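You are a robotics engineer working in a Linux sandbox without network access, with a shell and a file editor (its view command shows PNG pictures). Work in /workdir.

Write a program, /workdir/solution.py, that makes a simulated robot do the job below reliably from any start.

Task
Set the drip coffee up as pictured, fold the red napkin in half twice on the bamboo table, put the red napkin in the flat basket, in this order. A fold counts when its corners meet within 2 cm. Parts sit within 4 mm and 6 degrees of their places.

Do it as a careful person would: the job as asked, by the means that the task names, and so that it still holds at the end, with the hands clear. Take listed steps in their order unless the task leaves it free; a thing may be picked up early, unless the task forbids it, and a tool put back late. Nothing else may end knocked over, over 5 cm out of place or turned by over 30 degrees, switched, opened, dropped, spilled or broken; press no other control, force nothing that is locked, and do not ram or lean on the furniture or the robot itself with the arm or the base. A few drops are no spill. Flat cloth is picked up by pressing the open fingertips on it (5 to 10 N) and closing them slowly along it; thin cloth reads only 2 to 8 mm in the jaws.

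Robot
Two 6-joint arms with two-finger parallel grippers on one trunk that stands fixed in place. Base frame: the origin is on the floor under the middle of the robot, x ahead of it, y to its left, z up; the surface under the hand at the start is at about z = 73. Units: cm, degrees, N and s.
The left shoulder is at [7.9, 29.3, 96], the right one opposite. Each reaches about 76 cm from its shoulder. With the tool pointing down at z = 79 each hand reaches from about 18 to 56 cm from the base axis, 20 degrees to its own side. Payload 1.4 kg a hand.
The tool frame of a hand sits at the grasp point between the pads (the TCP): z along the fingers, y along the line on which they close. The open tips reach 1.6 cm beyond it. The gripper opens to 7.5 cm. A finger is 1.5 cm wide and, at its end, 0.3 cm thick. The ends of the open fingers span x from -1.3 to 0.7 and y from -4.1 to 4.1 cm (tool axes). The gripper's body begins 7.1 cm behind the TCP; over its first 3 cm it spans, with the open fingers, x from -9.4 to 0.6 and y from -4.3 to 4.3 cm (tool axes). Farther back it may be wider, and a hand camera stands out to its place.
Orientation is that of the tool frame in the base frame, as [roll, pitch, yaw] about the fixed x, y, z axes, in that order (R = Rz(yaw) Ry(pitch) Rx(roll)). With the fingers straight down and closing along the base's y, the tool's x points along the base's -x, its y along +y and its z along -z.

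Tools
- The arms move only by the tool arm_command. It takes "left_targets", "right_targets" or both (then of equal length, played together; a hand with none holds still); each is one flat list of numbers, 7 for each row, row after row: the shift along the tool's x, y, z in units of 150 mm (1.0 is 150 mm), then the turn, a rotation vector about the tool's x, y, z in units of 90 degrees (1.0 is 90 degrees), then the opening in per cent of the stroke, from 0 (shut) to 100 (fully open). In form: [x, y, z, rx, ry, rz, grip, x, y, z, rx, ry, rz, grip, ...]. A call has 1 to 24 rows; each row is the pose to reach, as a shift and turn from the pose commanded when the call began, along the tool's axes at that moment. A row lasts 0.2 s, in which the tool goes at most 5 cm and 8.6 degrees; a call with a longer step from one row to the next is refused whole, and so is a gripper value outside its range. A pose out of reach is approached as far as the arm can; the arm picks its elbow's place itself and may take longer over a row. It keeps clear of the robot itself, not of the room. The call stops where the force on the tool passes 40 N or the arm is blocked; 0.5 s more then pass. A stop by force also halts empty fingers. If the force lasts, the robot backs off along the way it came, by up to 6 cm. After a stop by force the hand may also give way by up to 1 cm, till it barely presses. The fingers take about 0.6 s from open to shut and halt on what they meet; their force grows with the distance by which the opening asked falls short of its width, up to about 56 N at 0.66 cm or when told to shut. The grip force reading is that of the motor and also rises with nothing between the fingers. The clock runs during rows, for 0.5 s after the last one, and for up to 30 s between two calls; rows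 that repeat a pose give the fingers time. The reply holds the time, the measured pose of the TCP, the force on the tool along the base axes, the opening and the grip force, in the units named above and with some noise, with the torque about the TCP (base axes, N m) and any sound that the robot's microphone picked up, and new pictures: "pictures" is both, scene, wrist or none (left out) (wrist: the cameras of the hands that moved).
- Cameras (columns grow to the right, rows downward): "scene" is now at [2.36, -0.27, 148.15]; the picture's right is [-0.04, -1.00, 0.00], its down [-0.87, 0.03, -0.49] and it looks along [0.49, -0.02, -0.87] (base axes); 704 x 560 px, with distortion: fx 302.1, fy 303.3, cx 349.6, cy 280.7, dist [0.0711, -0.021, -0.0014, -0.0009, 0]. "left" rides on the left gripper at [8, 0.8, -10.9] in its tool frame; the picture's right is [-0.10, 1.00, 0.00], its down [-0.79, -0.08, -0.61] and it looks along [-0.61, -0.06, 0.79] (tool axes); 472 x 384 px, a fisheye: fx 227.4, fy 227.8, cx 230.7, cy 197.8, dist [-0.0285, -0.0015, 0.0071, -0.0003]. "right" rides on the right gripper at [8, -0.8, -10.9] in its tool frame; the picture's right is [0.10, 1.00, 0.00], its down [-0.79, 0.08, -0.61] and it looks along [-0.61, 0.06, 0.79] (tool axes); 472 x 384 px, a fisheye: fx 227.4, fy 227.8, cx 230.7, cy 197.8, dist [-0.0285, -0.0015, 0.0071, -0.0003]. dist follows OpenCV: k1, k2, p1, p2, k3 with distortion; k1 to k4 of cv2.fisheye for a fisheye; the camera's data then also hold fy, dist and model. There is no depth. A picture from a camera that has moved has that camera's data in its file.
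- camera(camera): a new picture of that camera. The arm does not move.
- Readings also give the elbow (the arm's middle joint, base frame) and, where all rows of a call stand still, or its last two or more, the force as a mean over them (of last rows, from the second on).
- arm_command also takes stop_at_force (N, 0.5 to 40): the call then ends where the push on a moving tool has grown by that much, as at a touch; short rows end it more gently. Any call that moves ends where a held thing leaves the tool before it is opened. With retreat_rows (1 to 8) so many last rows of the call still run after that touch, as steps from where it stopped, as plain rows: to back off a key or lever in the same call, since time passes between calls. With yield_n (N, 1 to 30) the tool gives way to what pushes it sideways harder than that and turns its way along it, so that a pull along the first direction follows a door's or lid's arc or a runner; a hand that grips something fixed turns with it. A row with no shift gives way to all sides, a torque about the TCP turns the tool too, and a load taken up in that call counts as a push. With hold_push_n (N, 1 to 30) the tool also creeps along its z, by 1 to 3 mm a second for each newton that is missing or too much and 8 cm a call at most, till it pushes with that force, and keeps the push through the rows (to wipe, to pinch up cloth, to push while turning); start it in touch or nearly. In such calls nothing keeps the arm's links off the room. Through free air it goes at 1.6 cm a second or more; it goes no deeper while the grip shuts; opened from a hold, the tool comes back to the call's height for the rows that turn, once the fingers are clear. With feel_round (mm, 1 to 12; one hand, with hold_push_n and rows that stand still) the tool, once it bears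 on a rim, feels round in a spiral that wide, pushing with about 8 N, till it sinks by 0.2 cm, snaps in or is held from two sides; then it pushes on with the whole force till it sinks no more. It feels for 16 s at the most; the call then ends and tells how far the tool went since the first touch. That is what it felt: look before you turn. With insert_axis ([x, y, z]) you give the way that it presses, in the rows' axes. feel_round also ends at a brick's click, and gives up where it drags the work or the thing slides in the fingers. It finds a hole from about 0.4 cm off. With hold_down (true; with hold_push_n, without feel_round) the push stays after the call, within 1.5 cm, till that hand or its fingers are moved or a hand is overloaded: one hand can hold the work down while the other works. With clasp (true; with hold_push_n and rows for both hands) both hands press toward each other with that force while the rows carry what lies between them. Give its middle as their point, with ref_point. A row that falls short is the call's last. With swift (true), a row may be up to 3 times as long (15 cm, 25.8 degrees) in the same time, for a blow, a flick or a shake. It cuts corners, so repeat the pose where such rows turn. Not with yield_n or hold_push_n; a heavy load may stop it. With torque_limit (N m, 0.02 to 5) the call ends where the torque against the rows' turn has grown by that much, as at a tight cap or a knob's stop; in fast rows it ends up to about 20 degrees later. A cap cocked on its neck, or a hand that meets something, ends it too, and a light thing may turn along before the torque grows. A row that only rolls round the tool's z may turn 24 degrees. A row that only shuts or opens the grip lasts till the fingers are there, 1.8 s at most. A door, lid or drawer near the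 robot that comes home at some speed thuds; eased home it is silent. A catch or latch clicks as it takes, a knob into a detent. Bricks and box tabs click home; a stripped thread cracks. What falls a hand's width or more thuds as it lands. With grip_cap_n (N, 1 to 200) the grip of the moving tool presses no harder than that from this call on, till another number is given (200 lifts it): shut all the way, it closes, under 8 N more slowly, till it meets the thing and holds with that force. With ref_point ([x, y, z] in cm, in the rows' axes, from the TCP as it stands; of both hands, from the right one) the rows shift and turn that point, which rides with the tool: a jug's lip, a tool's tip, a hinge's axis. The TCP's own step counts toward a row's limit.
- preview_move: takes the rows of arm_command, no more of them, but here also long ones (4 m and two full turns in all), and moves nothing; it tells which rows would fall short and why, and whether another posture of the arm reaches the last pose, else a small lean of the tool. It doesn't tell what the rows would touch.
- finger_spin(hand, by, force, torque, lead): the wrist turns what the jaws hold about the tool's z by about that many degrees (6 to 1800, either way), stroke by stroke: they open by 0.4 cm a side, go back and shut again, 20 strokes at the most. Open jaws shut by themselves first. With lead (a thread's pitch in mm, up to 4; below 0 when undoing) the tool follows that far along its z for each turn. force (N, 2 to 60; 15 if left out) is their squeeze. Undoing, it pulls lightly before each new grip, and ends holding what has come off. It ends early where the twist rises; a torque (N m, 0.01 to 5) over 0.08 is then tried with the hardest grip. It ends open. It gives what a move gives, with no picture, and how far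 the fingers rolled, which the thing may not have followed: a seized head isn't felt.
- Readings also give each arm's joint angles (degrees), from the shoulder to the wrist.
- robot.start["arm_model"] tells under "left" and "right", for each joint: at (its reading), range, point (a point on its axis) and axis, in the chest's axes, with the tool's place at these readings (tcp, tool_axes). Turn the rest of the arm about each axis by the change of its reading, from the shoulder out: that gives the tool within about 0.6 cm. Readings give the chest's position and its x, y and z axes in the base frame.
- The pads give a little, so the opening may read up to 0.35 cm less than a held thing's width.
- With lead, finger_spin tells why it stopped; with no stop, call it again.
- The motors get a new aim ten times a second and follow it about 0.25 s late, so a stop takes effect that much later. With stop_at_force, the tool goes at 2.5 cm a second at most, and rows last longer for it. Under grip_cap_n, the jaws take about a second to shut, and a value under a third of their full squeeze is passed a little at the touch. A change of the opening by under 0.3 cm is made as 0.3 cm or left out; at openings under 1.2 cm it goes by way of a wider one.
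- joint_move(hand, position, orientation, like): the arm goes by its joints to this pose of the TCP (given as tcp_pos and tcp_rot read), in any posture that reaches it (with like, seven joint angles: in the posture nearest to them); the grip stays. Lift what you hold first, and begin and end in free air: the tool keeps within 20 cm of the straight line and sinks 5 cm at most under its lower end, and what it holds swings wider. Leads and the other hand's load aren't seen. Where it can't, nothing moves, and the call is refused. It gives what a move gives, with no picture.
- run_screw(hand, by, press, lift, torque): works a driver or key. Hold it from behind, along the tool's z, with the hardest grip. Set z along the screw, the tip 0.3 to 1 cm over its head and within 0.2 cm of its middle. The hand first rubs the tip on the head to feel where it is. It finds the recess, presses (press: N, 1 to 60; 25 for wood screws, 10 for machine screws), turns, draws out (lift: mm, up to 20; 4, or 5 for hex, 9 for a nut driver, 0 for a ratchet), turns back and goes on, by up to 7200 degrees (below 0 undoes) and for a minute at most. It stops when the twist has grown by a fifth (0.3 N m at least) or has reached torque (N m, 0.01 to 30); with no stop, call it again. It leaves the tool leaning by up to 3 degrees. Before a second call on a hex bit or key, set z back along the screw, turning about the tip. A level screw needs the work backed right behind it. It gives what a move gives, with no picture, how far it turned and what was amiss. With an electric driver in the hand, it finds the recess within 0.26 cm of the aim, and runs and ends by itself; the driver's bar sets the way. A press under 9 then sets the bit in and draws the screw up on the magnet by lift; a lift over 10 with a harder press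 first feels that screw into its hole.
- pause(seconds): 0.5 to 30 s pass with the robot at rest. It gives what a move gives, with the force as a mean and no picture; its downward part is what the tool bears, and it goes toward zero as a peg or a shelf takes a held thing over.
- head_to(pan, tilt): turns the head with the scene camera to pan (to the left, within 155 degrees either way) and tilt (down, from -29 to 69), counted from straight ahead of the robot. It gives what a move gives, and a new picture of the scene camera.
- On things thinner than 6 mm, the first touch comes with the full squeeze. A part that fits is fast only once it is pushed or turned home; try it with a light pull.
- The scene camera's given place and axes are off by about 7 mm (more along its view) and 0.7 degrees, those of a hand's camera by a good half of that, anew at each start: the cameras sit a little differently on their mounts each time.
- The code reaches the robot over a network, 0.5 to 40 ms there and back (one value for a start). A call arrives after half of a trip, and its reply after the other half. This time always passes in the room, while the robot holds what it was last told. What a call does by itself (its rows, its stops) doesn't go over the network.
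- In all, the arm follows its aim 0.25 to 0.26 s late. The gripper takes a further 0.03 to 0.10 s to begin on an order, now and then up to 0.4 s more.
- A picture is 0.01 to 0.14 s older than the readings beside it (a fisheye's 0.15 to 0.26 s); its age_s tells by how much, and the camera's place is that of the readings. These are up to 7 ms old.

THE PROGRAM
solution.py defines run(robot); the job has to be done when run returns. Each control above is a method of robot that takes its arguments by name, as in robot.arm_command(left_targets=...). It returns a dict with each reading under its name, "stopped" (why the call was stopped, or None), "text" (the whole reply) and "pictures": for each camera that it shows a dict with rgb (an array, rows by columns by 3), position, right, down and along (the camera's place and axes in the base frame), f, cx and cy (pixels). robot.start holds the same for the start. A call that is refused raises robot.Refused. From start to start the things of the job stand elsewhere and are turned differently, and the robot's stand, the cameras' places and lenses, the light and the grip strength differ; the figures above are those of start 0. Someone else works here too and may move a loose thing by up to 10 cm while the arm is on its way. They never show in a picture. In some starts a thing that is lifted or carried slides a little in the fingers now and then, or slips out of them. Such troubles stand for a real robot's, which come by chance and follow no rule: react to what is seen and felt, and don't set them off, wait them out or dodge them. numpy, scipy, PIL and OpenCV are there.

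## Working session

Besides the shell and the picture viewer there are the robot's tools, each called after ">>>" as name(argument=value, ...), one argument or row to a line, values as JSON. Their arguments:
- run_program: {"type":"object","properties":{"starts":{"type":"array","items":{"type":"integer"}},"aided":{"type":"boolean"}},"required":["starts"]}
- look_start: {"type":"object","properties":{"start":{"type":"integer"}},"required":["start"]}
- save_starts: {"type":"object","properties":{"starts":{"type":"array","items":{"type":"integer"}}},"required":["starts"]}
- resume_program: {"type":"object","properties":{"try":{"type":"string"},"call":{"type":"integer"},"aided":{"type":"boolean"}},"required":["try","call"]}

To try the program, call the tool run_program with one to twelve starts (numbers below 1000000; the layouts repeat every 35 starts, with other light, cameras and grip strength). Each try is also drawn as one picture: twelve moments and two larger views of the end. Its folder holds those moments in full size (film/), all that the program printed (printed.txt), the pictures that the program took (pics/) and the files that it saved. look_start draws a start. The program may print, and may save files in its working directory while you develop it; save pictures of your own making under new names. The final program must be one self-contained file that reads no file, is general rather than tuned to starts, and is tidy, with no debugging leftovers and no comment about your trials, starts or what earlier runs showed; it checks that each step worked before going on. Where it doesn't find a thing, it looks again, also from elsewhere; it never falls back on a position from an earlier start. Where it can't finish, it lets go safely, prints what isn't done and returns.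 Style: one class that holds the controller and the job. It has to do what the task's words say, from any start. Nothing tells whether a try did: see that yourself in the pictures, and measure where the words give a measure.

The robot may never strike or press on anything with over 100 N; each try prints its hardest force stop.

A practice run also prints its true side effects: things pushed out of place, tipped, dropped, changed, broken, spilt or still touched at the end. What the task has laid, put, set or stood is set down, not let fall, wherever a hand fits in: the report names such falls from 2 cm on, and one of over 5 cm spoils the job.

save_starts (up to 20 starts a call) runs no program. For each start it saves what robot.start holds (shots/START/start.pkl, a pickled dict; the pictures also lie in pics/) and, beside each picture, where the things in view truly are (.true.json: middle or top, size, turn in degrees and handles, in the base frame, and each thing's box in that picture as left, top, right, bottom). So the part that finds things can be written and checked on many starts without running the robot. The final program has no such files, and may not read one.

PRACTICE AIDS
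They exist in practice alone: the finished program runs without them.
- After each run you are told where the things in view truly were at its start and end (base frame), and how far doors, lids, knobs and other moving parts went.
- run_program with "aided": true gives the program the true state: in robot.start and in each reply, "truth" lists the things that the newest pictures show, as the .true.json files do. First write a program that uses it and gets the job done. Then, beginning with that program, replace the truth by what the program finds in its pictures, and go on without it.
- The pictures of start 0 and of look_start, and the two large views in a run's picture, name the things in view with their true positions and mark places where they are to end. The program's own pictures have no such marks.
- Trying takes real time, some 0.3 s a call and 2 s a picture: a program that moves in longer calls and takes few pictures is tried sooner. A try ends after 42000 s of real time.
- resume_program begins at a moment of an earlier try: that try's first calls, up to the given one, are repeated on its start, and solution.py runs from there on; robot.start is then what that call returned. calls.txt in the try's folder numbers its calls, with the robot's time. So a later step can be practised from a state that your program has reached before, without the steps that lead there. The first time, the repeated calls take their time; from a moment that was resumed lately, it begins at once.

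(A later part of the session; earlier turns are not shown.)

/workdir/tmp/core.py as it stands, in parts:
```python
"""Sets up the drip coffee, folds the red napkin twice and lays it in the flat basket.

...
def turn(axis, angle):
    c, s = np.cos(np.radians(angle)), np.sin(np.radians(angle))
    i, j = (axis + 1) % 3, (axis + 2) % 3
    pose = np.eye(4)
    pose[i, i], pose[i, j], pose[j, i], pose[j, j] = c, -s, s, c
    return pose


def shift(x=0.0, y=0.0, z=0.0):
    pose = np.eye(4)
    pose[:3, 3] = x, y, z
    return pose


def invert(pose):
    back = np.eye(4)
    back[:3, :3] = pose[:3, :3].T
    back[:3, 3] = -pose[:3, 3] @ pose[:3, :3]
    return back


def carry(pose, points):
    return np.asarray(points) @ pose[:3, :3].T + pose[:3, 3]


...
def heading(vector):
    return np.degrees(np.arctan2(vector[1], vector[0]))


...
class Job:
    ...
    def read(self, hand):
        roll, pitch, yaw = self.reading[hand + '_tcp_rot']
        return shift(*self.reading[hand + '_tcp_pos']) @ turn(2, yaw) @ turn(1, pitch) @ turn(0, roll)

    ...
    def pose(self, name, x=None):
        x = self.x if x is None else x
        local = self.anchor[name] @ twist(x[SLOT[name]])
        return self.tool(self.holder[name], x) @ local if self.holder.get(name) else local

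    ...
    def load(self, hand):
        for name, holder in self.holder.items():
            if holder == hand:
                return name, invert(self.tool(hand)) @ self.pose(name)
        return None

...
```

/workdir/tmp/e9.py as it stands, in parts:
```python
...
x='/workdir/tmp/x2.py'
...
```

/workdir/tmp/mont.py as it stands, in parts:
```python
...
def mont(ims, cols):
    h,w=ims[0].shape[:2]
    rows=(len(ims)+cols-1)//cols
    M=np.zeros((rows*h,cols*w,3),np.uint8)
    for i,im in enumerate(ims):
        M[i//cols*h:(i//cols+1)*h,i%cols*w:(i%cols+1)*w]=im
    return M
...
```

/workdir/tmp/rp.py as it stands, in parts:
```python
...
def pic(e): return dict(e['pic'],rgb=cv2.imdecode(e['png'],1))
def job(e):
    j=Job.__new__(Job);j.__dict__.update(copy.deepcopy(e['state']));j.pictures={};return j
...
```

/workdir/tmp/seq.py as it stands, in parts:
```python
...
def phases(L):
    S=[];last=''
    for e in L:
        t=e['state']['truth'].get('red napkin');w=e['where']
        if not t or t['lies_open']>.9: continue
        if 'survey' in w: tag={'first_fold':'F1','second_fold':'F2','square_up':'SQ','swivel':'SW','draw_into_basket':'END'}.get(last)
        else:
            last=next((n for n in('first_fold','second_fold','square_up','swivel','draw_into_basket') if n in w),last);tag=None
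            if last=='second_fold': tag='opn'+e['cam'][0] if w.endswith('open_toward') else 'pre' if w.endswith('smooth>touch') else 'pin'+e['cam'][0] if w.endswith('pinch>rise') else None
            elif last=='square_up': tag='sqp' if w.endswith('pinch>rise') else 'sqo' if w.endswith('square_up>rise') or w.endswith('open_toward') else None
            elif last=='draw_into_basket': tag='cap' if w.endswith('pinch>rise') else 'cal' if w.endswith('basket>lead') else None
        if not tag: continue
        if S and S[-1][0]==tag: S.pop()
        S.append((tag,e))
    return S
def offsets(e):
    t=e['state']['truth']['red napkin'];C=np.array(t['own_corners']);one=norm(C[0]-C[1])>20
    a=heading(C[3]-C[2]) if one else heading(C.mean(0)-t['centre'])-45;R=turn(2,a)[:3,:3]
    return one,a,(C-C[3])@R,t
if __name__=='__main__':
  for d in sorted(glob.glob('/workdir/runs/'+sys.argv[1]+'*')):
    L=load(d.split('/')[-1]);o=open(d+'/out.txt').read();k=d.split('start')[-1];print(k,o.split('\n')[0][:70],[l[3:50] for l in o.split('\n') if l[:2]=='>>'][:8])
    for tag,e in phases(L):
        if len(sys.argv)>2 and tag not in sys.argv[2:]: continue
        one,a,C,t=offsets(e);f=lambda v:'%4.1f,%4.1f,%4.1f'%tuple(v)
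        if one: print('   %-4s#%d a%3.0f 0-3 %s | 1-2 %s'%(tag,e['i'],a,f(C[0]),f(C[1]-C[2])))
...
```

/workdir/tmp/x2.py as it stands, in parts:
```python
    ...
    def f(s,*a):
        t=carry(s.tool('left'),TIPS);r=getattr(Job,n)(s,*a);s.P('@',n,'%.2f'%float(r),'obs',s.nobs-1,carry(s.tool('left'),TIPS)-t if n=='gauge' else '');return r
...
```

```bash
cd /workdir/tmp && python3 - <<'E'
import numpy as np
r=np.random.default_rng(0);N=100000;n=np.linalg.norm
def sim(c0v=.85,cu=.6,cv=.7,du=1.0,dv=1.05,dm=.85,a=.65,bu=0,bv=0,z=.45):
    g=lambda s:r.normal(0,s,N)
    c0=np.c_[a+g(.35),g(c0v),0*g(1)]
    m=c0/2+np.c_[g(cu)+bu,g(cv)+bv,z+0*g(1)];d=np.c_[dm+g(du),g(dv),g(.4)]
    C=np.stack([c0,m+d/2,m-d/2,0*c0],1)
    P=n(C[:,:,None]-C[:,None],axis=3)
    return '%.2f  ring %.2f  F2pairs %.2f centroid %.2f'%((P.max((1,2))<2).mean(),(P[:,[0,1,2,3],[1,2,3,0]].max(1)<2).mean(),(P[:,[0,2],[1,3]].max(1)<2).mean(),(n(C-C.mean(1,keepdims=True),axis=2).max(1)<2).mean())
print('051',sim(bu=.75,bv=.9))
print('debias',sim())
print('c0v .5',sim(c0v=.5))
print('dm 0',sim(dm=0))
print('dm .5 a1',sim(dm=.5,a=1))
print('a0',sim(a=0))
print('cu .4',sim(cu=.4))
print('cv .4',sim(cv=.4))
print('d .7',sim(du=.7,dv=.7))
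print('d .5',sim(du=.5,dv=.5))
print('all',sim(c0v=.5,cu=.45,cv=.5,du=.7,dv=.7,dm=.4))
E
```

```text
051 0.28  ring 0.41  F2pairs 0.51 centroid 0.91
debias 0.53  ring 0.63  F2pairs 0.82 centroid 0.98
c0v .5 0.58  ring 0.67  F2pairs 0.85 centroid 0.98
dm 0 0.62  ring 0.69  F2pairs 0.80 centroid 0.99
dm .5 a1 0.53  ring 0.64  F2pairs 0.80 centroid 0.98
a0 0.58  ring 0.63  F2pairs 0.77 centroid 0.98
cu .4 0.59  ring 0.65  F2pairs 0.86 centroid 0.98
cv .4 0.61  ring 0.68  F2pairs 0.90 centroid 0.98
d .7 0.68  ring 0.80  F2pairs 0.89 centroid 1.00
d .5 0.75  ring 0.88  F2pairs 0.92 centroid 1.00
all 0.92  ring 0.95  F2pairs 0.98 centroid 1.00
```

```bash
cd /workdir/tmp && python3 seq.py 051 F2 SW cap cal END | sed 's/{.*}//' | cut -c1-135; python3 seq.py 049 F2 SW cap cal END | sed 's/{.*}//' | cut -c1-135
```

```text
1156  ['Done.']
   F2  #78 a 14 c0  1.0,-1.2, 0.0 | c1  2.4,-0.6, 0.0 | c2  1.7,-0.6, 0.3 MAX 2.5 xy 2.5
   SW  #83 a 91 c0  1.1,-1.1, 0.1 | c1  2.6,-0.5, 0.0 | c2  1.6,-0.2, 0.3 MAX 2.6 xy 2.6
   cap #89 a 97 c0  1.2,-1.1, 0.0 | c1  2.8,-0.7, 0.1 | c2  0.5, 1.3, 0.0 MAX 3.1 xy 3.1
   cal #92 a 96 c0  2.0, 0.5, 0.0 | c1  3.9, 1.7, 1.3 | c2  2.7,-4.0, 1.6 MAX 5.8 xy 5.8
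   END #95 a 97 c0  2.0, 0.5, 0.0 | c1  3.9, 1.7, 1.3 | c2  2.8,-4.1, 1.4 MAX 5.8 xy 5.8
1157  ['the fingers did not catch the napkin', 'Not done: putting the napkin in the basket']
   F2  #78 a 19 c0  0.6, 0.5, 0.0 | c1 -0.4, 2.8, 0.0 | c2 -0.9, 1.6, 0.4 MAX 2.8 xy 2.8
   SW  #83 a 91 c0  0.6, 0.6, 0.0 | c1 -0.4, 2.9, 0.0 | c2 -0.9, 1.8, 0.5 MAX 2.9 xy 2.9
   cap #101 a 92 c0  0.7, 0.6, 0.0 | c1 -0.2, 2.9, 0.0 | c2 -0.7, 2.0, 0.4 MAX 2.9 xy 2.9
   END #102 a 92 c0  0.7, 0.6, 0.0 | c1 -0.2, 2.9, 0.0 | c2 -0.7, 2.0, 0.4 MAX 2.9 xy 2.9
1158  ['Done.']
   F2  #72 a 16 c0 -0.0, 1.4, 0.0 | c1  1.3, 0.7, 1.0 | c2 -1.0, 2.5, 0.3 MAX 3.0 xy 2.9
   SW  #77 a 89 c0 -0.1, 1.4, 0.1 | c1  1.4, 0.7, 1.1 | c2 -0.9, 2.5, 0.3 MAX 3.0 xy 2.9
   cap #83 a 94 c0  0.1, 1.4, 0.1 | c1  1.5, 0.6, 1.1 | c2 -3.0, 4.1, 0.1 MAX 5.8 xy 5.7
   cal #86 a104 c0  0.6, 1.1, 0.0 | c1  2.1,-0.5, 1.2 | c2 -2.3, 3.5, 0.1 MAX 6.1 xy 6.0
   END #89 a103 c0  0.6, 1.1, 0.0 | c1  2.1,-0.5, 1.2 | c2 -2.5, 3.4, 0.2 MAX 6.2 xy 6.1
1159  ['the napkin does not lie in the basket', 'Not done: putting the napkin in the basket']
   F2  #72 a  8 c0  0.9, 0.5, 0.0 | c1  1.7, 0.6, 0.3 | c2  0.5, 0.2, 0.7 MAX 1.8 xy 1.8
   SW  #77 a 95 c0  0.8, 0.4, 0.0 | c1  1.7, 0.5, 0.3 | c2  0.4, 0.3, 0.8 MAX 1.8 xy 1.7
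   cap #89 a101 c0  0.8, 0.4, 0.0 | c1  1.6, 0.6, 0.3 | c2  0.4, 0.2, 0.8 MAX 1.7 xy 1.7
   cal #92 a101 c0  0.8, 0.4, 0.0 | c1  1.5, 0.5, 0.3 | c2  0.4, 0.2, 0.8 MAX 1.6 xy 1.6
   END #96 a101 c0  0.8, 0.4, 0.0 | c1  1.5, 0.5, 0.3 | c2  0.4, 0.2, 0.8 MAX 1.6 xy 1.6
1160  ['Done.']
   F2  #72 a 21 c0  0.7,-1.3, 0.0 | c1  0.9,-0.0, 0.7 | c2  0.6, 1.6, 0.0 MAX 2.9 xy 2.9
   SW  #77 a 94 c0  0.7,-1.3, 0.0 | c1  0.9, 0.0, 0.8 | c2  0.4, 1.7, 0.0 MAX 2.9 xy 2.9
   cap #89 a101 c0  0.8,-1.2, 0.0 | c1  0.9, 0.1, 0.8 | c2  0.6, 1.8, 0.0 MAX 3.0 xy 3.0
   cal #92 a 99 c0  1.0,-0.8, 0.0 | c1  1.0, 0.2, 0.9 | c2  1.6, 1.6, 0.4 MAX 2.4 xy 2.4
   END #95 a 97 c0  0.9,-0.7, 0.0 | c1  1.0, 0.4, 0.8 | c2  1.5, 1.7, 0.4 MAX 2.5 xy 2.5
1162  ['the fingers did not catch the napkin', 'Not done: putting the napkin in the basket']
   F2  #81 a 18 c0  0.6, 0.1, 0.1 | c1  2.2, 1.0, 0.4 | c2  1.0, 1.2, 1.3 MAX 2.4 xy 2.4
   SW  #86 a 97 c0  0.5, 0.3, 0.1 | c1  2.1, 1.2, 0.3 | c2  0.8, 1.5, 1.3 MAX 2.5 xy 2.4
   cap #104 a 95 c0  0.5, 0.3, 0.1 | c1  2.0, 1.0, 0.4 | c2  0.6, 1.3, 1.3 MAX 2.3 xy 2.2
   END #105 a 95 c0  0.5, 0.3, 0.1 | c1  2.0, 1.0, 0.4 | c2  0.6, 1.3, 1.3 MAX 2.3 xy 2.2
1164  ['Done.']
   F2  #93 a 19 c0  0.7,-0.5, 0.1 | c1  4.2, 1.5, 0.1 | c2  1.4, 0.9, 1.2 MAX 4.5 xy 4.5
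   SW  #98 a 91 c0  0.6,-0.4, 0.1 | c1  4.1, 1.8, 0.1 | c2  1.1, 1.8, 1.3 MAX 4.5 xy 4.5
   cap #104 a100 c0  0.5,-0.4, 0.1 | c1  4.1, 1.6, 0.1 | c2  1.0, 1.8, 1.3 MAX 4.4 xy 4.4
   cal #107 a 85 c0  1.7,-0.4, 0.0 | c1  5.1, 1.5, 2.4 | c2  1.8, 0.2, 1.1 MAX 5.8 xy 5.3
   END #110 a 84 c0  1.8,-0.4, 0.1 | c1  5.1, 1.4, 2.4 | c2  1.9, 0.2, 1.1 MAX 5.8 xy 5.3
1166  ['the fingers did not catch the napkin', 'Not done: putting the napkin in the basket']
   F2  #84 a  8 c0  1.3,-0.4, 0.0 | c1  1.9, 1.0, 0.3 | c2  2.2,-0.6, 1.0 MAX 2.5 xy 2.3
   SW  #89 a 99 c0  1.4,-0.2, 0.0 | c1  1.8, 0.9, 0.7 | c2  2.3,-0.9, 0.9 MAX 2.6 xy 2.5
   cap #107 a 98 c0  1.5,-0.3, 0.0 | c1  1.8, 1.0, 0.6 | c2  2.3,-0.8, 0.9 MAX 2.6 xy 2.5
   END #108 a 98 c0  1.5,-0.3, 0.0 | c1  1.8, 1.0, 0.6 | c2  2.3,-0.8, 0.9 MAX 2.6 xy 2.5
1168  ['the napkin does not lie in the basket', 'Not done: putting the napkin in the basket']
   F2  #72 a 16 c0  0.3,-0.3, 0.0 | c1  1.1, 1.3, 0.0 | c2  0.0, 2.3, 0.1 MAX 2.6 xy 2.6
   SW  #82 a 25 c0  0.2,-0.3, 0.0 | c1 -0.8,-2.5, 0.3 | c2 -1.8,-2.0, 0.6 MAX 2.8 xy 2.7
   cap #94 a 31 c0  0.7,-1.2, 0.0 | c1 -0.1,-3.5, 0.2 | c2 -1.1,-2.8, 0.5 MAX 3.5 xy 3.5
   cal #97 a 46 c0 -0.1, 0.6, 0.0 | c1 -3.9,-17.5, 6.0 | c2 -3.6,-17.7, 6.6 MAX 19.8 xy 18.6
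   END #108 a 47 c0  0.1, 0.6, 0.0 | c1 -3.7,-17.3, 5.9 | c2 -3.4,-17.7, 6.3 MAX 19.7 xy 18.6
1172  ['Done.']
   F2  #78 a 13 c0  0.2, 1.0, 0.2 | c1  1.3, 1.9, 0.0 | c2  0.2, 1.2, 0.4 MAX 2.2 xy 2.2
   SW  #83 a 94 c0  0.3, 1.0, 0.1 | c1  1.2, 1.8, 0.0 | c2  0.0, 1.7, 0.4 MAX 2.2 xy 2.2
   cap #89 a 93 c0  0.3, 1.1, 0.2 | c1  1.2, 1.9, 0.0 | c2 -0.9, 2.2, 0.4 MAX 2.4 xy 2.3
   cal #92 a103 c0  0.4, 0.7, 0.8 | c1  1.3, 1.5, 2.4 | c2 -1.5, 1.2, 2.0 MAX 3.1 xy 2.8
   END #95 a102 c0  0.4, 0.7, 0.8 | c1  1.2, 1.5, 2.4 | c2 -1.5, 1.1, 2.0 MAX 3.1 xy 2.8
1181  ['Done.']
   F2  #84 a  8 c0  1.0,-1.1, 0.0 | c1  0.1, 0.4, 0.3 | c2  0.4, 0.2, 0.3 MAX 1.8 xy 1.8
   SW  #89 a 96 c0  0.9,-1.1, 0.0 | c1  0.0, 0.4, 0.2 | c2  0.3, 0.4, 0.3 MAX 1.7 xy 1.7
   cap #101 a106 c0  0.8,-1.1, 0.0 | c1 -0.1, 0.4, 0.3 | c2  0.2, 0.5, 0.3 MAX 1.8 xy 1.8
   cal #104 a106 c0  0.6,-1.2, 0.0 | c1 -0.3,-0.1, 0.7 | c2 -0.0,-0.1, 0.8 MAX 1.6 xy 1.4
   END #107 a104 c0  0.5,-1.2, 0.0 | c1 -0.3,-0.1, 0.7 | c2  0.0, 0.0, 0.8 MAX 1.5 xy 1.4
1185  ['Done.']
   F2  #84 a 11 c0  0.8,-0.8, 0.0 | c1  1.3, 0.0, 0.0 | c2  1.7,-1.2, 0.0 MAX 2.1 xy 2.1
   SW  #89 a 88 c0  0.6,-0.8, 0.0 | c1  1.2, 0.5, 0.0 | c2  1.3,-0.2, 0.0 MAX 1.4 xy 1.4
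   cap #95 a 91 c0  0.6,-0.8, 0.0 | c1  1.0, 0.5, 0.0 | c2  0.2,-0.5, 0.4 MAX 1.4 xy 1.4
   cal #98 a 82 c0  0.6,-0.5, 0.1 | c1  1.0, 0.6, 1.8 | c2 -0.2,-0.1, 1.0 MAX 2.1 xy 1.4
   END #101 a 80 c0  0.6,-0.5, 0.1 | c1  1.1, 0.5, 1.4 | c2 -0.1,-0.0, 0.7 MAX 1.9 xy 1.3
1085  ['Done.']
   F2  #181 a 26 c0  0.3, 0.4, 0.0 | c1 -2.0, 0.2, 0.9 | c2 -13.6,-6.7, 1.5 MAX 15.7 xy 15.6
   SW  #186 a100 c0  0.3, 0.2, 0.0 | c1 -2.0, 0.0, 0.9 | c2 -13.8,-6.7, 1.0 MAX 15.8 xy 15.8
   cap #192 a101 c0  0.4, 0.5, 0.0 | c1 -1.9, 0.1, 0.9 | c2 -13.0,-7.2, 1.5 MAX 15.6 xy 15.5
   cal #195 a 97 c0  0.4, 0.6, 0.0 | c1 -1.8,-0.2, 0.9 | c2 -10.8,-8.6, 0.8 MAX 14.4 xy 14.4
   END #198 a 95 c0  0.3, 0.5, 0.0 | c1 -1.8,-0.1, 0.9 | c2 -10.6,-8.9, 0.8 MAX 14.4 xy 14.4
1087  ['the tumbler has been moved', "the fingers did not catch both of the napkin's ", "the fingers did not catch both of the napkin's
   F2  #145 a 17 0-3  0.4,-0.8, 0.2 | 1-2  0.4, 0.5, 0.6
   F2  #164 a 18 0-3  0.3, 0.1, 0.1 | 1-2  0.4, 0.6, 0.4
   F2  #203 a 23 c0  0.2, 1.1, 0.0 | c1  0.9, 1.7, 0.4 | c2  1.0, 0.6, 0.3 MAX 2.0 xy 1.9
1090  ['Done.']
   F2  #175 a 17 c0 -0.0, 0.2, 0.0 | c1  0.4,-0.2, 1.2 | c2 -0.1, 0.9, 0.6 MAX 1.3 xy 1.2
   SW  #180 a 89 c0 -0.1, 0.3, 0.0 | c1  0.2,-0.2, 1.1 | c2 -0.4, 1.3, 0.6 MAX 1.7 xy 1.6
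   cap #186 a 90 c0  0.1, 0.3, 0.1 | c1 -0.3,-0.4, 1.2 | c2 -1.4, 1.0, 0.6 MAX 1.9 xy 1.8
   cal #189 a 98 c0 -0.1, 0.2, 0.0 | c1 -0.7,-0.6, 1.4 | c2 -1.5, 0.7, 0.6 MAX 1.8 xy 1.7
   END #192 a 96 c0 -0.1, 0.2, 0.0 | c1 -0.7,-0.6, 1.3 | c2 -1.3, 0.6, 0.6 MAX 1.7 xy 1.5
1092  ['the tumbler has been moved', 'the phin slipped out of the fingers', '                                              ^']
   F2  #203 a 10 c0  0.8,-0.2, 0.0 | c1  2.5,-1.6, 0.0 | c2  2.2,-1.4, 0.2 MAX 3.0 xy 3.0
   SW  #208 a 95 c0  0.7,-0.3, 0.0 | c1  2.0,-0.3, 0.0 | c2  1.8,-0.4, 0.7 MAX 2.0 xy 2.0
1094  ['Done.']
   F2  #157 a 18 c0 -0.9, 1.4, 0.1 | c1  0.6,-0.1, 0.8 | c2 -1.1, 2.0, 0.4 MAX 2.8 xy 2.7
   SW  #162 a 86 c0 -0.9, 1.3, 0.1 | c1  0.7,-0.1, 0.7 | c2 -1.2, 2.1, 0.5 MAX 2.9 xy 2.9
   cap #168 a 90 c0 -0.8, 1.5, 0.1 | c1  0.8,-0.1, 0.8 | c2 -1.7, 2.1, 0.0 MAX 3.4 xy 3.3
   cal #171 a 86 c0 -0.8, 1.3, 0.1 | c1  0.6,-0.6, 1.5 | c2 -1.6, 1.7, 0.0 MAX 3.5 xy 3.2
   END #174 a 86 c0 -0.8, 1.3, 0.1 | c1  0.6,-0.5, 1.5 | c2 -1.5, 1.7, 0.0 MAX 3.4 xy 3.0
1097  ['Done.']
   F2  #146 a 15 c0  1.0,-0.3, 0.0 | c1  1.4,-0.5, 1.0 | c2  1.2, 0.6, 0.8 MAX 1.8 xy 1.5
   SW  #151 a 95 c0  1.0,-0.3, 0.0 | c1  1.4,-0.5, 1.0 | c2  1.4, 0.5, 1.0 MAX 1.8 xy 1.5
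   cap #157 a100 c0  0.9,-0.2, 0.0 | c1  1.1,-0.6, 1.1 | c2  1.0, 0.4, 1.0 MAX 1.7 xy 1.3
   cal #160 a 95 c0  1.1,-0.3, 0.0 | c1  0.4,-0.3, 1.1 | c2 -0.5, 1.0, 0.8 MAX 2.2 xy 2.1
   END #163 a 96 c0  1.0,-0.2, 0.0 | c1  0.4,-0.2, 1.1 | c2 -0.6, 1.2, 0.8 MAX 2.2 xy 2.1
1101  ['the fingers missed the phin', 'Done.']
   F2  #189 a 10 c0  0.5, 0.6, 0.0 | c1  0.8,-0.0, 0.6 | c2 -0.1,-0.7, 0.6 MAX 1.6 xy 1.5
   SW  #194 a 91 c0  0.4, 0.6, 0.0 | c1  0.8,-0.1, 0.6 | c2 -0.1,-0.5, 0.7 MAX 1.4 xy 1.2
   cap #200 a 97 c0  0.5, 0.6, 0.0 | c1  0.4,-0.0, 0.6 | c2 -0.5,-0.4, 0.7 MAX 1.6 xy 1.4
   cal #203 a 99 c0  0.2, 0.8, 0.0 | c1  0.0, 0.1, 0.5 | c2 -1.1, 0.2, 0.7 MAX 1.6 xy 1.4
   END #206 a 98 c0  0.3, 0.8, 0.0 | c1  0.1, 0.2, 0.5 | c2 -1.0, 0.2, 0.7 MAX 1.6 xy 1.4
1105  ['Done.']
   F2  #162 a 15 c0  0.7,-0.6, 0.0 | c1  0.3, 0.4, 0.5 | c2  0.7, 0.0, 0.4 MAX 1.2 xy 1.1
   SW  #167 a 98 c0  0.6,-0.6, 0.0 | c1  0.4, 0.6, 0.4 | c2  0.7, 0.2, 0.5 MAX 1.2 xy 1.2
   cap #173 a100 c0  0.6,-0.6, 0.0 | c1  0.2, 0.6, 0.5 | c2  0.5, 0.2, 0.5 MAX 1.3 xy 1.3
   cal #176 a 90 c0  0.1,-0.6, 0.0 | c1 -0.4, 0.6, 0.5 | c2 -0.2, 0.2, 0.5 MAX 1.4 xy 1.3
   END #179 a 90 c0  0.1,-0.6, 0.0 | c1 -0.4, 0.6, 0.5 | c2 -0.2, 0.3, 0.5 MAX 1.4 xy 1.3
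1108  ['                                              ^']
1113  ['the tea does not sit in its place', 'there is no room to handle the tea', 'there is no room to handle the tea', 'the fingers mi
   F2  #179 a 20 c0  1.0,-1.1, 0.0 | c1 -0.5,-0.0, 0.6 | c2 -11.7,-7.3, 1.5 MAX 14.2 xy 14.1
   SW  #184 a 99 c0  0.9,-1.1, 0.0 | c1 -0.5, 0.1, 0.5 | c2 -11.8,-7.2, 1.1 MAX 14.2 xy 14.1
   cap #190 a102 c0  1.1,-1.0, 0.0 | c1 -0.3,-0.0, 0.6 | c2 -12.1,-7.8, 1.2 MAX 14.9 xy 14.9
   cal #193 a107 c0  1.5,-1.1, 0.0 | c1 -0.1,-0.2, 0.5 | c2 -9.7,-9.6, 1.4 MAX 14.1 xy 14.0
   END #196 a105 c0  1.5,-1.0, 0.1 | c1 -0.1,-0.3, 0.6 | c2 -9.0,-10.3, 1.2 MAX 14.0 xy 14.0
1116  ['Done.']
   F2  #162 a  9 c0 -0.2, 2.2, 0.2 | c1  2.1, 1.3, 0.0 | c2 -0.9, 2.2, 0.5 MAX 3.2 xy 3.1
   SW  #167 a 74 c0 -0.2, 2.2, 0.2 | c1  2.1, 1.3, 0.0 | c2 -1.1, 2.5, 0.3 MAX 3.5 xy 3.4
   cap #173 a 77 c0 -0.2, 2.2, 0.2 | c1  2.1, 1.0, 0.0 | c2 -1.8, 2.0, 0.3 MAX 4.1 xy 4.1
   cal #176 a 89 c0 -0.1, 2.1, 0.1 | c1  1.8, 0.7, 2.4 | c2 -2.0, 1.8, 0.2 MAX 4.5 xy 4.0
   END #179 a 89 c0 -0.1, 2.1, 0.2 | c1  1.8, 0.7, 2.4 | c2 -1.9, 1.8, 0.2 MAX 4.4 xy 3.9
1118  ['Done.']
   F2  #196 a  6 c0  0.5, 0.1, 0.1 | c1  2.7,-0.5, 0.0 | c2  2.3,-1.2, 0.1 MAX 2.7 xy 2.7
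   SW  #201 a 95 c0  0.5, 0.1, 0.1 | c1  2.6,-0.5, 0.0 | c2  2.2,-1.2, 0.2 MAX 2.6 xy 2.6
   cap #207 a 94 c0  0.6, 0.2, 0.1 | c1  2.2,-1.4, 0.0 | c2  0.7,-1.6, 0.4 MAX 2.6 xy 2.6
   cal #210 a 84 c0  0.6, 0.1, 0.1 | c1  1.6,-1.9, 2.4 | c2  0.4,-1.5, 1.5 MAX 3.4 xy 2.4
   END #213 a 84 c0  0.5, 0.0, 0.1 | c1  1.6,-1.9, 2.4 | c2  0.3,-1.4, 1.5 MAX 3.4 xy 2.4
```

```bash
cd /workdir/tmp && cat > f71.py <<'E'
# f71.py RUN...: what the carry does to the corners
from seq import *
import re
for run in sys.argv[1:]:
  for d in sorted(glob.glob('/workdir/runs/'+run+'_*')):
    L=load(d.split('/')[-1]);P=phases(L);T=dict(P);o=open(d+'/out.txt').read()
    if not {'cap','cal'}<=set(T): continue
    i=[n for n,(t,e) in enumerate(P) if t=='cap'][0];A=offsets(P[i-1][1])
    if A[0]: continue
    A=A[2];f=lambda t:' '.join('%4.1f,%4.1f'%tuple(v[:2]) for v in (offsets(T[t])[2]-A)[:3])
    m=re.findall(r'@ pressed r obs \d+ miss (\[.*?\]) z (\S+) roll (\S+) (.*)',o)
    g=[l for l in o.split('\n') if 'draw_into_basket>pinch>rise r' in l.replace(' r ',' r',1) or 'basket>pinch>rise' in l and l[0]=='#']
    print(run,d[-4:],o.split('\n')[0][:32],'|',f('cap'),'|',f('END' if 'END' in T else 'cal'),'|',*m[-1],len(g),g[-1].split('gap')[1][:12] if g else '')
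E
python3 f71.py 045 046 047 048 049 051 | cut -c1-220; ls /workdir/tmp/src_v*; grep -n "deep3" -r src_v2[0-3]/70_napkin.py | cut -c1-200
```

```text
048 1051 {'coffee': 1, 'cap': 900} |  0.1, 0.1 -0.3,-0.6 -0.6,-0.7 | -0.3, 0.0 -0.6,-0.8 -0.9,-1.0 | [-0.11  0.02] -0.03 1.6 [-0. 10.  0.] 1  0.29 34.7 
048 1053 {'coffee': 1, 'cap': 900} |  0.1,-0.0  0.1,-0.1 -1.5,-0.6 | -0.2, 0.0  0.1,-0.7 -1.9,-0.8 | [-0.03  0.13] -0.03 1.9 [-0. 10.  0.] 1  0.24 33.9 
048 1060 {'coffee': 1, 'cap': 900} |  0.0,-0.0 -0.3,-0.0 -1.1, 0.2 |  0.2, 0.0 -0.3,-0.4 -2.7, 0.9 | [ 0.07 -0.16] -0.06 2.1 [-0. 10.  0.] 1  1.05 29.6 
048 1061 {'coffee': 1, 'cap': 900} |  0.1,-0.2  0.1,-0.2  0.2,-0.2 | -0.8, 0.9 -0.4, 0.2 -0.2, 0.2 | [0.05 0.02] -0.03 2.0 [-0. 10.  0.] 1  0.25 33.7 
048 1063 {'coffee': 1, 'cap': 900} | -0.1,-0.0 -0.1,-0.4 -0.9,-0.3 | -0.6,-0.0 -0.6,-1.0 -1.4,-0.6 | [ 0.03 -0.15] -0.03 1.8 [-0. 10.  0.] 1  0.26 33.8 
048 1070 {'coffee': 1, 'cap': 900} | -0.1,-0.0 -0.6,-0.4 -0.5,-0.2 | -1.2, 0.3 -1.6, 0.1 -1.3, 0.1 | [0.07 0.  ] 0.00 1.7 [-0. 10.  0.] 1  0.27 33.0 
048 1076 {'coffee': 1, 'cap': 900} | -0.1,-0.0 -0.4,-0.7 -0.9,-0.5 | -0.6,-0.1 -0.8,-1.1 -1.3,-0.7 | [0.   0.04] -0.00 2.1 [-0. 10.  0.] 1  0.26 29.9 
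048 1078 {'coffee': 1, 'cap': 900} |  0.1, 0.1 -0.1,-0.3 -2.1, 0.4 | -0.2, 0.0 -0.7,-0.6 -2.9, 0.7 | [ 0.09 -0.04] 0.04 2.0 [-0. 10.  0.] 1  0.24 28.8 
048 1083 {'coffee': 1, 'cap': 900} |  0.1, 0.0 -0.1,-0.0 -1.2, 0.5 | -0.2, 0.1 -0.0,-0.2 -2.2, 1.7 | [-0.04 -0.01] 0.03 1.9 [-0. 10.  0.] 1  0.87 31.5 
048 t846 {'coffee': 1, 'cap': 900} |  0.1, 0.0  0.1, 0.0  0.2,-0.0 | -0.3, 0.1 -0.2,-0.4 -0.0,-0.4 | [ 0.02 -0.08] 0.03 1.9 [-0. 10.  0.] 1  1.18 28.3 
048 t864 {'coffee': 1, 'cap': 900} | -0.0, 0.1 -0.5, 0.2 -1.1, 0.2 |  0.1,-0.1 -0.9,-0.5 -1.7,-0.9 | [-0.05 -0.14] -0.04 1.6 [-0. 10.  0.] 1  1.05 27.7 
049 1085 {'deep3': 1.4, 'end3': 5.7} |  0.1, 0.3  0.1, 0.0  0.8,-0.5 | -0.0, 0.2  0.2,-0.2  3.2,-2.2 | [-0.07 -0.08] 0.07 3.9 [-0. 10.  0.] 1  0.2 34.4 
049 1090 {'deep3': 2.6, 'end3': 4.9} |  0.2, 0.0 -0.5,-0.2 -1.0,-0.3 |  0.0,-0.1 -0.9,-0.4 -0.9,-0.6 | [0.   0.09] -0.09 1.8 [-0. 10.  0.] 1  0.26 36.1 
049 1094 {'deep3': 2.0, 'end3': 5.3} |  0.1, 0.2  0.1,-0.0 -0.5,-0.0 |  0.1, 0.0 -0.1,-0.4 -0.4,-0.4 | [ 0.01 -0.04] -0.07 2.4 [-0. 10.  0.] 1  0.18 35.3 
049 1097 {'deep3': 2.6, 'end3': 4.9} | -0.1, 0.0 -0.2,-0.1 -0.4,-0.0 |  0.0, 0.1 -1.0, 0.3 -1.9, 0.7 | [-0.01  0.12] -0.00 2.0 [-0. 10.  0.] 1  1.03 31.2 
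049 1101 {'deep3': 1.4, 'end3': 5.7} |  0.1, 0.1 -0.4, 0.1 -0.4, 0.0 | -0.1, 0.2 -0.7, 0.3 -0.9, 0.7 | [-0.04 -0.03] 0.03 4.0 [-0. 10.  0.] 1  0.28 30.4 
049 1105 {'deep3': 2.0, 'end3': 5.3} | -0.0,-0.0 -0.2, 0.0 -0.2, 0.0 | -0.5,-0.0 -0.8, 0.0 -0.9, 0.1 | [-0.05  0.04] -0.23 2.2 [-0. 10.  0.] 1  0.29 33.3 
049 1113 {'deep3': 1.4, 'end3': 5.7} |  0.2, 0.0  0.2,-0.1 -0.3,-0.6 |  0.5, 0.0  0.4,-0.4  2.9,-3.2 | [-0.03 -0.08] -0.17 2.7 [-0. 10.  0.] 1  0.19 31.2 
049 1116 {'deep3': 2.0, 'end3': 5.3} |  0.0,-0.0  0.0,-0.3 -0.7,-0.4 |  0.1,-0.1 -0.3,-0.6 -0.8,-0.7 | [-0.01  0.17] -0.10 4.0 [-0. 10.  0.] 1  0.17 30.3 
049 1118 {'deep3': 2.6, 'end3': 4.9} |  0.1, 0.1 -0.4,-0.8 -1.5,-0.4 | -0.0,-0.0 -1.0,-1.3 -1.9,-0.2 | [ 0.07 -0.12] -0.00 2.1 [-0. 10.  0.] 1  0.19 33.0 
051 1156 {'coffee': 0} |  0.1,-0.0  0.2,-0.2 -1.1, 1.5 |  0.9, 1.6  1.3, 2.2  1.2,-3.8 | [-0.11 -0.03] -0.07 3.1 [-0. 10.  0.] 1  0.15 58.2 
051 1158 {'coffee': 0} |  0.2,-0.0  0.1,-0.1 -2.0, 1.6 |  0.7,-0.3  0.8,-1.2 -1.6, 1.0 | [-0.06 -0.01] -0.11 8.5 [-0. 10.  0.] 1  0.23 58.0 
051 1159 {'coffee': 0} | -0.0, 0.0 -0.1, 0.1 -0.1,-0.0 | -0.0, 0.0 -0.1,-0.0 -0.1,-0.0 | [-0.1 -0. ] 1.05 -4.3 [-0. 10.  0.] 1  0.0 45.8 
051 1160 {'coffee': 0} |  0.1, 0.1  0.0, 0.1  0.1, 0.2 |  0.2, 0.5  0.0, 0.4  1.1, 0.1 | [0.16 0.05] 0.17 0.7 [-0. 10.  0.] 1  0.0 42.2 
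051 1164 {'coffee': 0} | -0.1, 0.0 -0.0,-0.2 -0.1,-0.0 |  1.2,-0.0  0.9,-0.4  0.8,-1.6 | [-0.02 -0.13] -0.06 2.7 [-0. 10.  0.] 1  0.16 58.3 
051 1168 {'coffee': 0} |  0.5,-0.9  0.7,-1.1  0.7,-0.8 | -0.1, 0.9 -2.9,-14.8 -1.6,-15.6 | [0.11 0.03] 0.28 4.5 [-4.17 16.21  0.  ] 1  0.0 42.2 
051 1172 {'coffee': 0} | -0.0, 0.1 -0.0, 0.1 -0.9, 0.5 |  0.1,-0.2  0.0,-0.3 -1.5,-0.6 | [0.07 0.05] 0.06 -2.3 [-0. 10.  0.] 1  0.1 60.2 
051 1181 {'coffee': 0} | -0.0, 0.0 -0.1, 0.0 -0.1, 0.1 | -0.3,-0.1 -0.4,-0.5 -0.3,-0.4 | [-0.14  0.26] 0.25 3.8 [-0. 10.  0.] 1  0.0 38.9 
051 1185 {'coffee': 0} | -0.0,-0.0 -0.2,-0.1 -1.1,-0.3 | -0.0, 0.3 -0.1,-0.0 -1.4, 0.1 | [0.13 0.15] -0.11 2.7 [-0. 10.  0.] 1  0.16 50.6 
/workdir/tmp/src_v12:
10_geom.py
20_shapes.py
30_vision.py
35_search.py
40_plan.py
45_cloth.py
50_class.py
60_coffee.py
70_napkin.py
80_run.py

/workdir/tmp/src_v13:
10_geom.py
20_shapes.py
30_vision.py
35_search.py
40_plan.py
45_cloth.py
50_class.py
60_coffee.py
70_napkin.py
80_run.py

/workdir/tmp/src_v14:
10_geom.py
20_shapes.py
30_vision.py
35_search.py
40_plan.py
45_cloth.py
50_class.py
60_coffee.py
70_napkin.py
80_run.py

/workdir/tmp/src_v15:
10_geom.py
20_shapes.py
30_vision.py
35_search.py
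40_plan.py
45_cloth.py
50_class.py
60_coffee.py
70_napkin.py
80_run.py

/workdir/tmp/src_v16:
10_geom.py
20_shapes.py
30_vision.py
35_search.py
40_plan.py
45_cloth.py
50_class.py
60_coffee.py
70_napkin.py
80_run.py

/workdir/tmp/src_v17:
10_geom.py
20_shapes.py
30_vision.py
35_search.py
40_plan.py
45_cloth.py
50_class.py
60_coffee.py
70_napkin.py
80_run.py

/workdir/tmp/src_v18:
10_geom.py
20_shapes.py
30_vision.py
35_search.py
40_plan.py
45_cloth.py
50_class.py
60_coffee.py
70_napkin.py
80_run.py

/workdir/tmp/src_v19:
10_geom.py
20_shapes.py
30_vision.py
35_search.py
40_plan.py
45_cloth.py
50_class.py
60_coffee.py
70_napkin.py
80_run.py

/workdir/tmp/src_v20:
10_geom.py
20_shapes.py
30_vision.py
35_search.py
40_plan.py
45_cloth.py
50_class.py
60_coffee.py
70_napkin.py
80_run.py

/workdir/tmp/src_v21:
10_geom.py
20_shapes.py
30_vision.py
35_search.py
40_plan.py
45_cloth.py
50_class.py
60_coffee.py
70_napkin.py
80_run.py

/workdir/tmp/src_v22:
10_geom.py
20_shapes.py
30_vision.py
35_search.py
40_plan.py
45_cloth.py
50_class.py
60_coffee.py
70_napkin.py
80_run.py

/workdir/tmp/src_v23:
10_geom.py
20_shapes.py
30_vision.py
35_search.py
40_plan.py
45_cloth.py
50_class.py
60_coffee.py
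70_napkin.py
80_run.py
src_v20/70_napkin.py:395:        spot = (V['deep3'], norm(self.corners[0] - self.corners[1]) / 2 + 0.5)
src_v21/70_napkin.py:387:        spot = (V['deep3'], norm(self.corners[0] - self.corners[1]) / 2 + 0.5)
src_v22/70_napkin.py:137:        height, wide, ways = 0.5 * layers - 0.3, V['gap1'] if layers < 4 else V['deep3'] + V['wide4'], {hand: frame[:3, 0] for hand, frame in frames.items()}
src_v22/70_napkin.py:397:        self.pinch({'right': spine}, {'right': -1}, {'right': (V['deep3'], 0.5)}, 4)
src_v23/70_napkin.py:155:        height, wide, ways = 0.5 * layers - 0.3, V['gap1'] if layers < 4 else V['deep3'] + V['wide4'], {hand: frame[:3, 0] for hand, frame in frames.items()}
src_v23/70_napkin.py:439:        self.pinch({'right': spine}, {'right': -1}, {'right': (V['deep3'], 0.5)}, 4)
```

```bash
cd /workdir/tmp && cat ../src/20_shapes.py && cat > f72.py <<'E'
# f72.py RUN...: where the corners lie in the basket at the end + last wrist pictures
from seq import *
ims=[]
for run in sys.argv[1:]:
  for d in sorted(glob.glob('/workdir/runs/'+run+'_*')):
    L=load(d.split('/')[-1]);T=dict(phases(L))
    if 'END' not in T: continue
    e=T['END'];t=e['state']['truth'];b=t['flat basket'];C=np.array(t['red napkin']['own_corners']);j=job(e);B=j.pose('basket');a=(heading(B[:2,0])+45)%90-135
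    F=shift(*b['centre'][:2],73)@turn(2,a);print(d[-4:],*carry(invert(F),C),carry(invert(F),t['red napkin']['centre']))
    p=[x for x in L if x['cam']=='right' and 'draw_into_basket' in x['where']][-1];im=pic(p)['rgb'][...,::-1].copy();im=cv2.resize(im,(400,325));cv2.putText(im,d[-4:],(3,14),0,.5,(0,255,255),2);ims.append(im)
cv2.imwrite('a.png',mont(ims[-16:],4))
E
python3 f72.py 048 049
```

```text
# ---------------------------------------------------------------- what the things look like

# How an edge shows: its kind, the weights of brightness, blueness and redness, and its half width.
STEP, RIDGE, CONTRAST, LEANING = range(4)
DARK = (STEP, 1.0, 0, 0, 0.06)
STEEL = (LEANING, 0.5, -1.6, 0.6, 0.08)
GLASS = (STEP, 0, -2.5, 2.5, 0.1)
GLASS_RIM = (RIDGE, 0.3, 1.5, -1.5, 0.25)
GREEN = (LEANING, 0.5, -0.5, 3.0, 0.14)
GREEN_RIM = (RIDGE, 0.3, 0, -2.5, 0.28)
WHITE_RIM = (RIDGE, 0.8, 0.4, 0, 0.25)
SKYLINE = (CONTRAST, 0.8, 0.5, 0.5, 0.08)
GROOVE = (RIDGE, -2.5, 0, 0, 0.3)
WICKER = (STEP, 1.3, 0, 0, 0.15)
ANY = (CONTRAST, 0.8, 1.0, 1.0, 0.08)
PINK = (STEP, 0, -1.5, -1.05, 0.15)
# The slopes of the line of sight between which an edge shows, where they aren't the usual ones.
SLOPES = {GREEN_RIM: (0.2, 1), SKYLINE: (-0.05, 0.2)}

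# The rings on the server, as x, y and inner radius in its own frame.
SEATS = {'tumbler': (-3.69, 0.0, 2.55), 'pot': (4.81, 3.6, 2.0), 'tea': (4.81, -3.6, 1.63)}
BOARD, RING_TOP, RING_WALL = 1.2, 1.9, 0.44

# Level edges: look, the half that shows (1 near, -1 far, 0 both), radius, height, and, where they
# aren't zero, the middle and half the straight lengths. Each thing's origin is under its middle.
RINGS = {
    'server': [(DARK, 1, 2.03, 0.0, 0, 0, 6.43, 4.69), (DARK, -1, 2.05, 1.03, 0, 0, 6.4, 4.73)]
    + [(GROOVE, 1, r + RING_WALL, 1.44, x, y) for x, y, r in SEATS.values()]
    + [(GROOVE, -1, r, 1.54, x, y) for x, y, r in SEATS.values()],
    'basket': [(WICKER, 1, 1.7, 0.16, 0, 0, 8.23, 8.23), (WICKER, -1, 1.45, 2.15, 0, 0, 8.3, 8.3)],
    'phin': [(DARK, 0, 2.44, 6.05), (STEEL, 0, 3.68, 0.81)],
    'tea': [(WHITE_RIM, 0, 2.24, 4.13), (ANY, 1, 1.64, 0.05)],
    'pot': [(GREEN_RIM, 0, 1.94, 4.48), (SKYLINE, -1, 2.0, 4.6), (GREEN, 1, 1.8, -0.05)],
    'lid': [(STEEL, 0, 2.9, 0.73), (DARK, -1, 0.74, 2.91), (DARK, 1, 0.74, 1.65)],
    'press': [(STEEL, 0, 2.29, 0.27)],
    'tumbler': [(GLASS_RIM, 0, 2.64, 7.7), (GLASS, 0, 2.17, 0.73), (GLASS, 1, 2.46, 0.07)],
}
# Side walls: look, then radius and height at the bottom and at the top.
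WALLS = {
    'phin': [(ANY, 2.72, 1.4, 2.72, 5.2)],
    'tea': [(ANY, 2.08, 2.2, 2.32, 3.7)],
    'pot': [(GREEN, 1.89, 0.5, 2.02, 4.0)],
    'lid': [(DARK, 0.74, 1.7, 0.74, 2.9)],
    'press': [(ANY, 0.61, 2.8, 0.61, 3.9)],
    'tumbler': [(GLASS, 2.52, 1.0, 2.78, 7.3)],
}
# The open napkin's corners, counter-clockwise from the near left, and how far the hem after each bows out.
CORNERS = np.array([[-15.44, 15.12, 0.15], [-14.91, -15.12, 0.15], [15.45, -15.12, 0.15], [14.9, 15.12, 0.15]])
BOWS = [[-0.39, -0.83, -1.17, -1.25, -1.12, -1.0, -0.96, -1.0, -0.94, -0.69, -0.31],
        [-0.11, -0.21, -0.12, 0.11, 0.39, 0.61, 0.63, 0.46, 0.2, 0.1, 0.02],
        [-0.03, -0.07, -0.04, 0.2, 0.57, 0.75, 0.7, 0.42, 0.15, 0.06, 0.06],
        [-0.36, -0.68, -0.84, -0.82, -0.64, -0.54, -0.47, -0.5, -0.55, -0.44, -0.24]]
# Rings of known colour: radius, height, brightness, and blueness and redness beyond the table's.
COLOURS = {
    'server': [(2.0, 1.0, 0.4, -0.05, 0.15), (5.5, 1.0, 0.4, -0.03, 0.13)],
    'basket': [(3.0, 0.4, 0.72, -0.05, 0.02), (6.0, 0.4, 0.72, -0.05, 0.02)],
    'phin': [(0.7, 6.0, 0.19, 0.29, -0.06), (1.6, 6.0, 0.19, 0.29, -0.06)],
    'tea': [(0.9, 3.3, 0.73, -0.3, -0.03), (1.4, 3.3, 0.73, -0.22, -0.03)],
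    'pot': [(0.8, 3.8, 1.13, 0.23, -0.12), (1.94, 4.4, 0.92, 0.19, -0.14)],
    'lid': [(0.1, 2.5, 0.25, 0.34, -0.13), (2.1, 0.9, 0.7, 0.32, -0.12)],
    'press': [(0.1, 2.0, 0.68, 0.3, -0.11), (1.5, 0.3, 0.7, 0.33, -0.13)],
    'tumbler': [(1.2, 0.8, 0.87, 0.11, -0.07), (1.5, 3.5, 0.9, 0.11, -0.08)],
}
# The room that each part takes, as cylinders: radius, bottom and top.
BODIES = {
    'tumbler': [(2.8, 0, 7.8)],
    'phin': [(2.7, 0, 6.1), (3.7, 0.5, 0.8)],
    'press': [(2.25, 0, 0.2), (0.25, 0, 2.7), (0.6, 2.7, 4.0)],
    'lid': [(2.9, 0, 0.7), (1.8, 0, 1.2), (0.7, 0, 3.1)],
    'pot': [(2.08, 0, 4.6)],
    'tea': [(1.55, 0, 1.5), (2.05, 1.5, 3.0), (2.33, 3.0, 4.2)],
}
HEIGHTS = {name: max(top for _, _, top in body) for name, body in BODIES.items()}
# A finger's outer edge on the camera's side and its inner edge on the far side, from the pad outward.
FINGER_BACK = np.array([[0.49, 0.33, 1.27], [0.5, 0.5, 0.37], [0.51, 0.64, -0.63], [0.52, 0.91, -1.63],
                        [0.54, 1.34, -2.63], [0.55, 1.74, -3.63], [0.56, 2.15, -4.63]])
FINGER_FACE = np.array([[-0.46, -0.02, 1.37], [-1.59, 0.02, 0.47], [-2.68, 0.08, -0.73], [-3.66, 0.14, -1.93],
                        [-4.7, 0.2, -3.13]])
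1051 [-7.47 -6.92  0.6 ] [-7.17 -6.33  0.7 ] [-6.78 -7.43  0.7 ] [-7.19 -8.13  0.5 ] [-0.1 -0.2  0.9]
1053 [-8.41 -6.75  0.7 ] [-7.32 -6.51  1.9 ] [-4.79 -7.24  0.9 ] [-8.41 -6.84  0.5 ] [-0.71  0.38  0.9 ]
1060 [-8.3  -7.35  0.6 ] [-7.82 -6.83  1.6 ] [-5.25 -8.53  1.2 ] [-8.01 -7.04  0.5 ] [-0.39 -0.32  0.9 ]
1061 [-7.46 -6.11  0.7 ] [-4.85 -9.58  1.2 ] [-3.24 -9.52  1.2 ] [-5.81 -8.25  0.5 ] [ 0.49 -0.51  0.9 ]
1063 [-7.94 -7.66  0.6 ] [-7.65 -6.86  0.8 ] [-5.74 -8.15  0.6 ] [-7.94 -7.76  0.5 ] [-0.3 -0.5  0.9]
1070 [-5.28 -7.34  0.6 ] [-7.84 -6.05  1.1 ] [-5.91 -8.97  0.7 ] [-7.07 -7.72  0.5 ] [ 0.22 -0.39  0.9 ]
1076 [-6.8  -6.29  0.5 ] [-7.93 -4.74  0.7 ] [-6.77 -5.69  2.  ] [-6.62 -6.8   0.5 ] [0.23 0.69 0.9 ]
1078 [-8.55 -6.63  0.6 ] [-7.7  -6.35  2.  ] [-4.84 -8.18  0.7 ] [-8.64 -6.51  0.5 ] [-0.66  0.3   0.9 ]
1083 [-9.62 -5.25  2.5 ] [-9.15 -5.59  2.6 ] [-6.58 -8.24  0.5 ] [-9.64 -5.45  2.1 ] [-1.86  0.57  0.9 ]
t846 [-9.62 -7.12  1.2 ] [-7.64 -7.51  1.1 ] [-7.14 -7.46  1.1 ] [-8.94 -7.39  0.5 ] [-1.15 -0.49  0.9 ]
t864 [-9.28 -7.32  0.5 ] [-9.68 -4.69  1.5 ] [-7.65 -5.74  1.2 ] [-9.57 -5.9   0.5 ] [-1.56  0.62  0.8 ]
1085 [-6.75 -9.36  0.5 ] [-4.68 -8.48  1.4 ] [2.95 1.31 1.3 ] [-6.47 -8.85  0.5 ] [ 0.25 -1.19  0.9 ]
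1090 [-6.49 -7.51  0.5 ] [-5.99 -6.61  1.8 ] [-5.19 -7.81  1.1 ] [-6.59 -7.31  0.5 ] [0.1 0.4 0.8]
1094 [-7.64 -6.58  0.6 ] [-9.07 -4.78  2.  ] [-6.91 -6.93  0.5 ] [-8.44 -5.23  0.5 ] [-1.27  0.91  0.8 ]
1097 [-7.56 -7.24  0.5 ] [-6.96 -7.13  1.6 ] [-5.86 -8.43  1.3 ] [-6.56 -7.33  0.5 ] [-0.6 -0.   0.8]
1101 [-7.25 -6.72  0.5 ] [-7.06 -6.14  1.  ] [-5.96 -6.2   1.2 ] [-6.93 -5.96  0.5 ] [0.3  0.66 0.9 ]
1105 [-6.95 -6.76  0.5 ] [-6.41 -7.94  1.  ] [-6.62 -7.65  1.  ] [-6.83 -7.36  0.5 ] [ 0.01 -0.2   0.9 ]
1113 [-7.99 -6.31  0.6 ] [-6.35 -6.86  1.1 ] [1.31 4.15 1.7 ] [-6.4  -7.15  0.5 ] [-0.49  1.49  0.9 ]
1116 [-7.99 -7.54  0.7 ] [-9.95 -6.22  2.9 ] [-6.21 -7.16  0.7 ] [-8.18 -5.44  0.5 ] [-1.32  0.45  0.8 ]
1118 [-9.39 -5.77  0.6 ] [-10.13  -3.71   2.9 ] [-8.98 -4.4   2.  ] [-8.89 -5.81  0.5 ] [-1.25  0.7   0.8 ]
```

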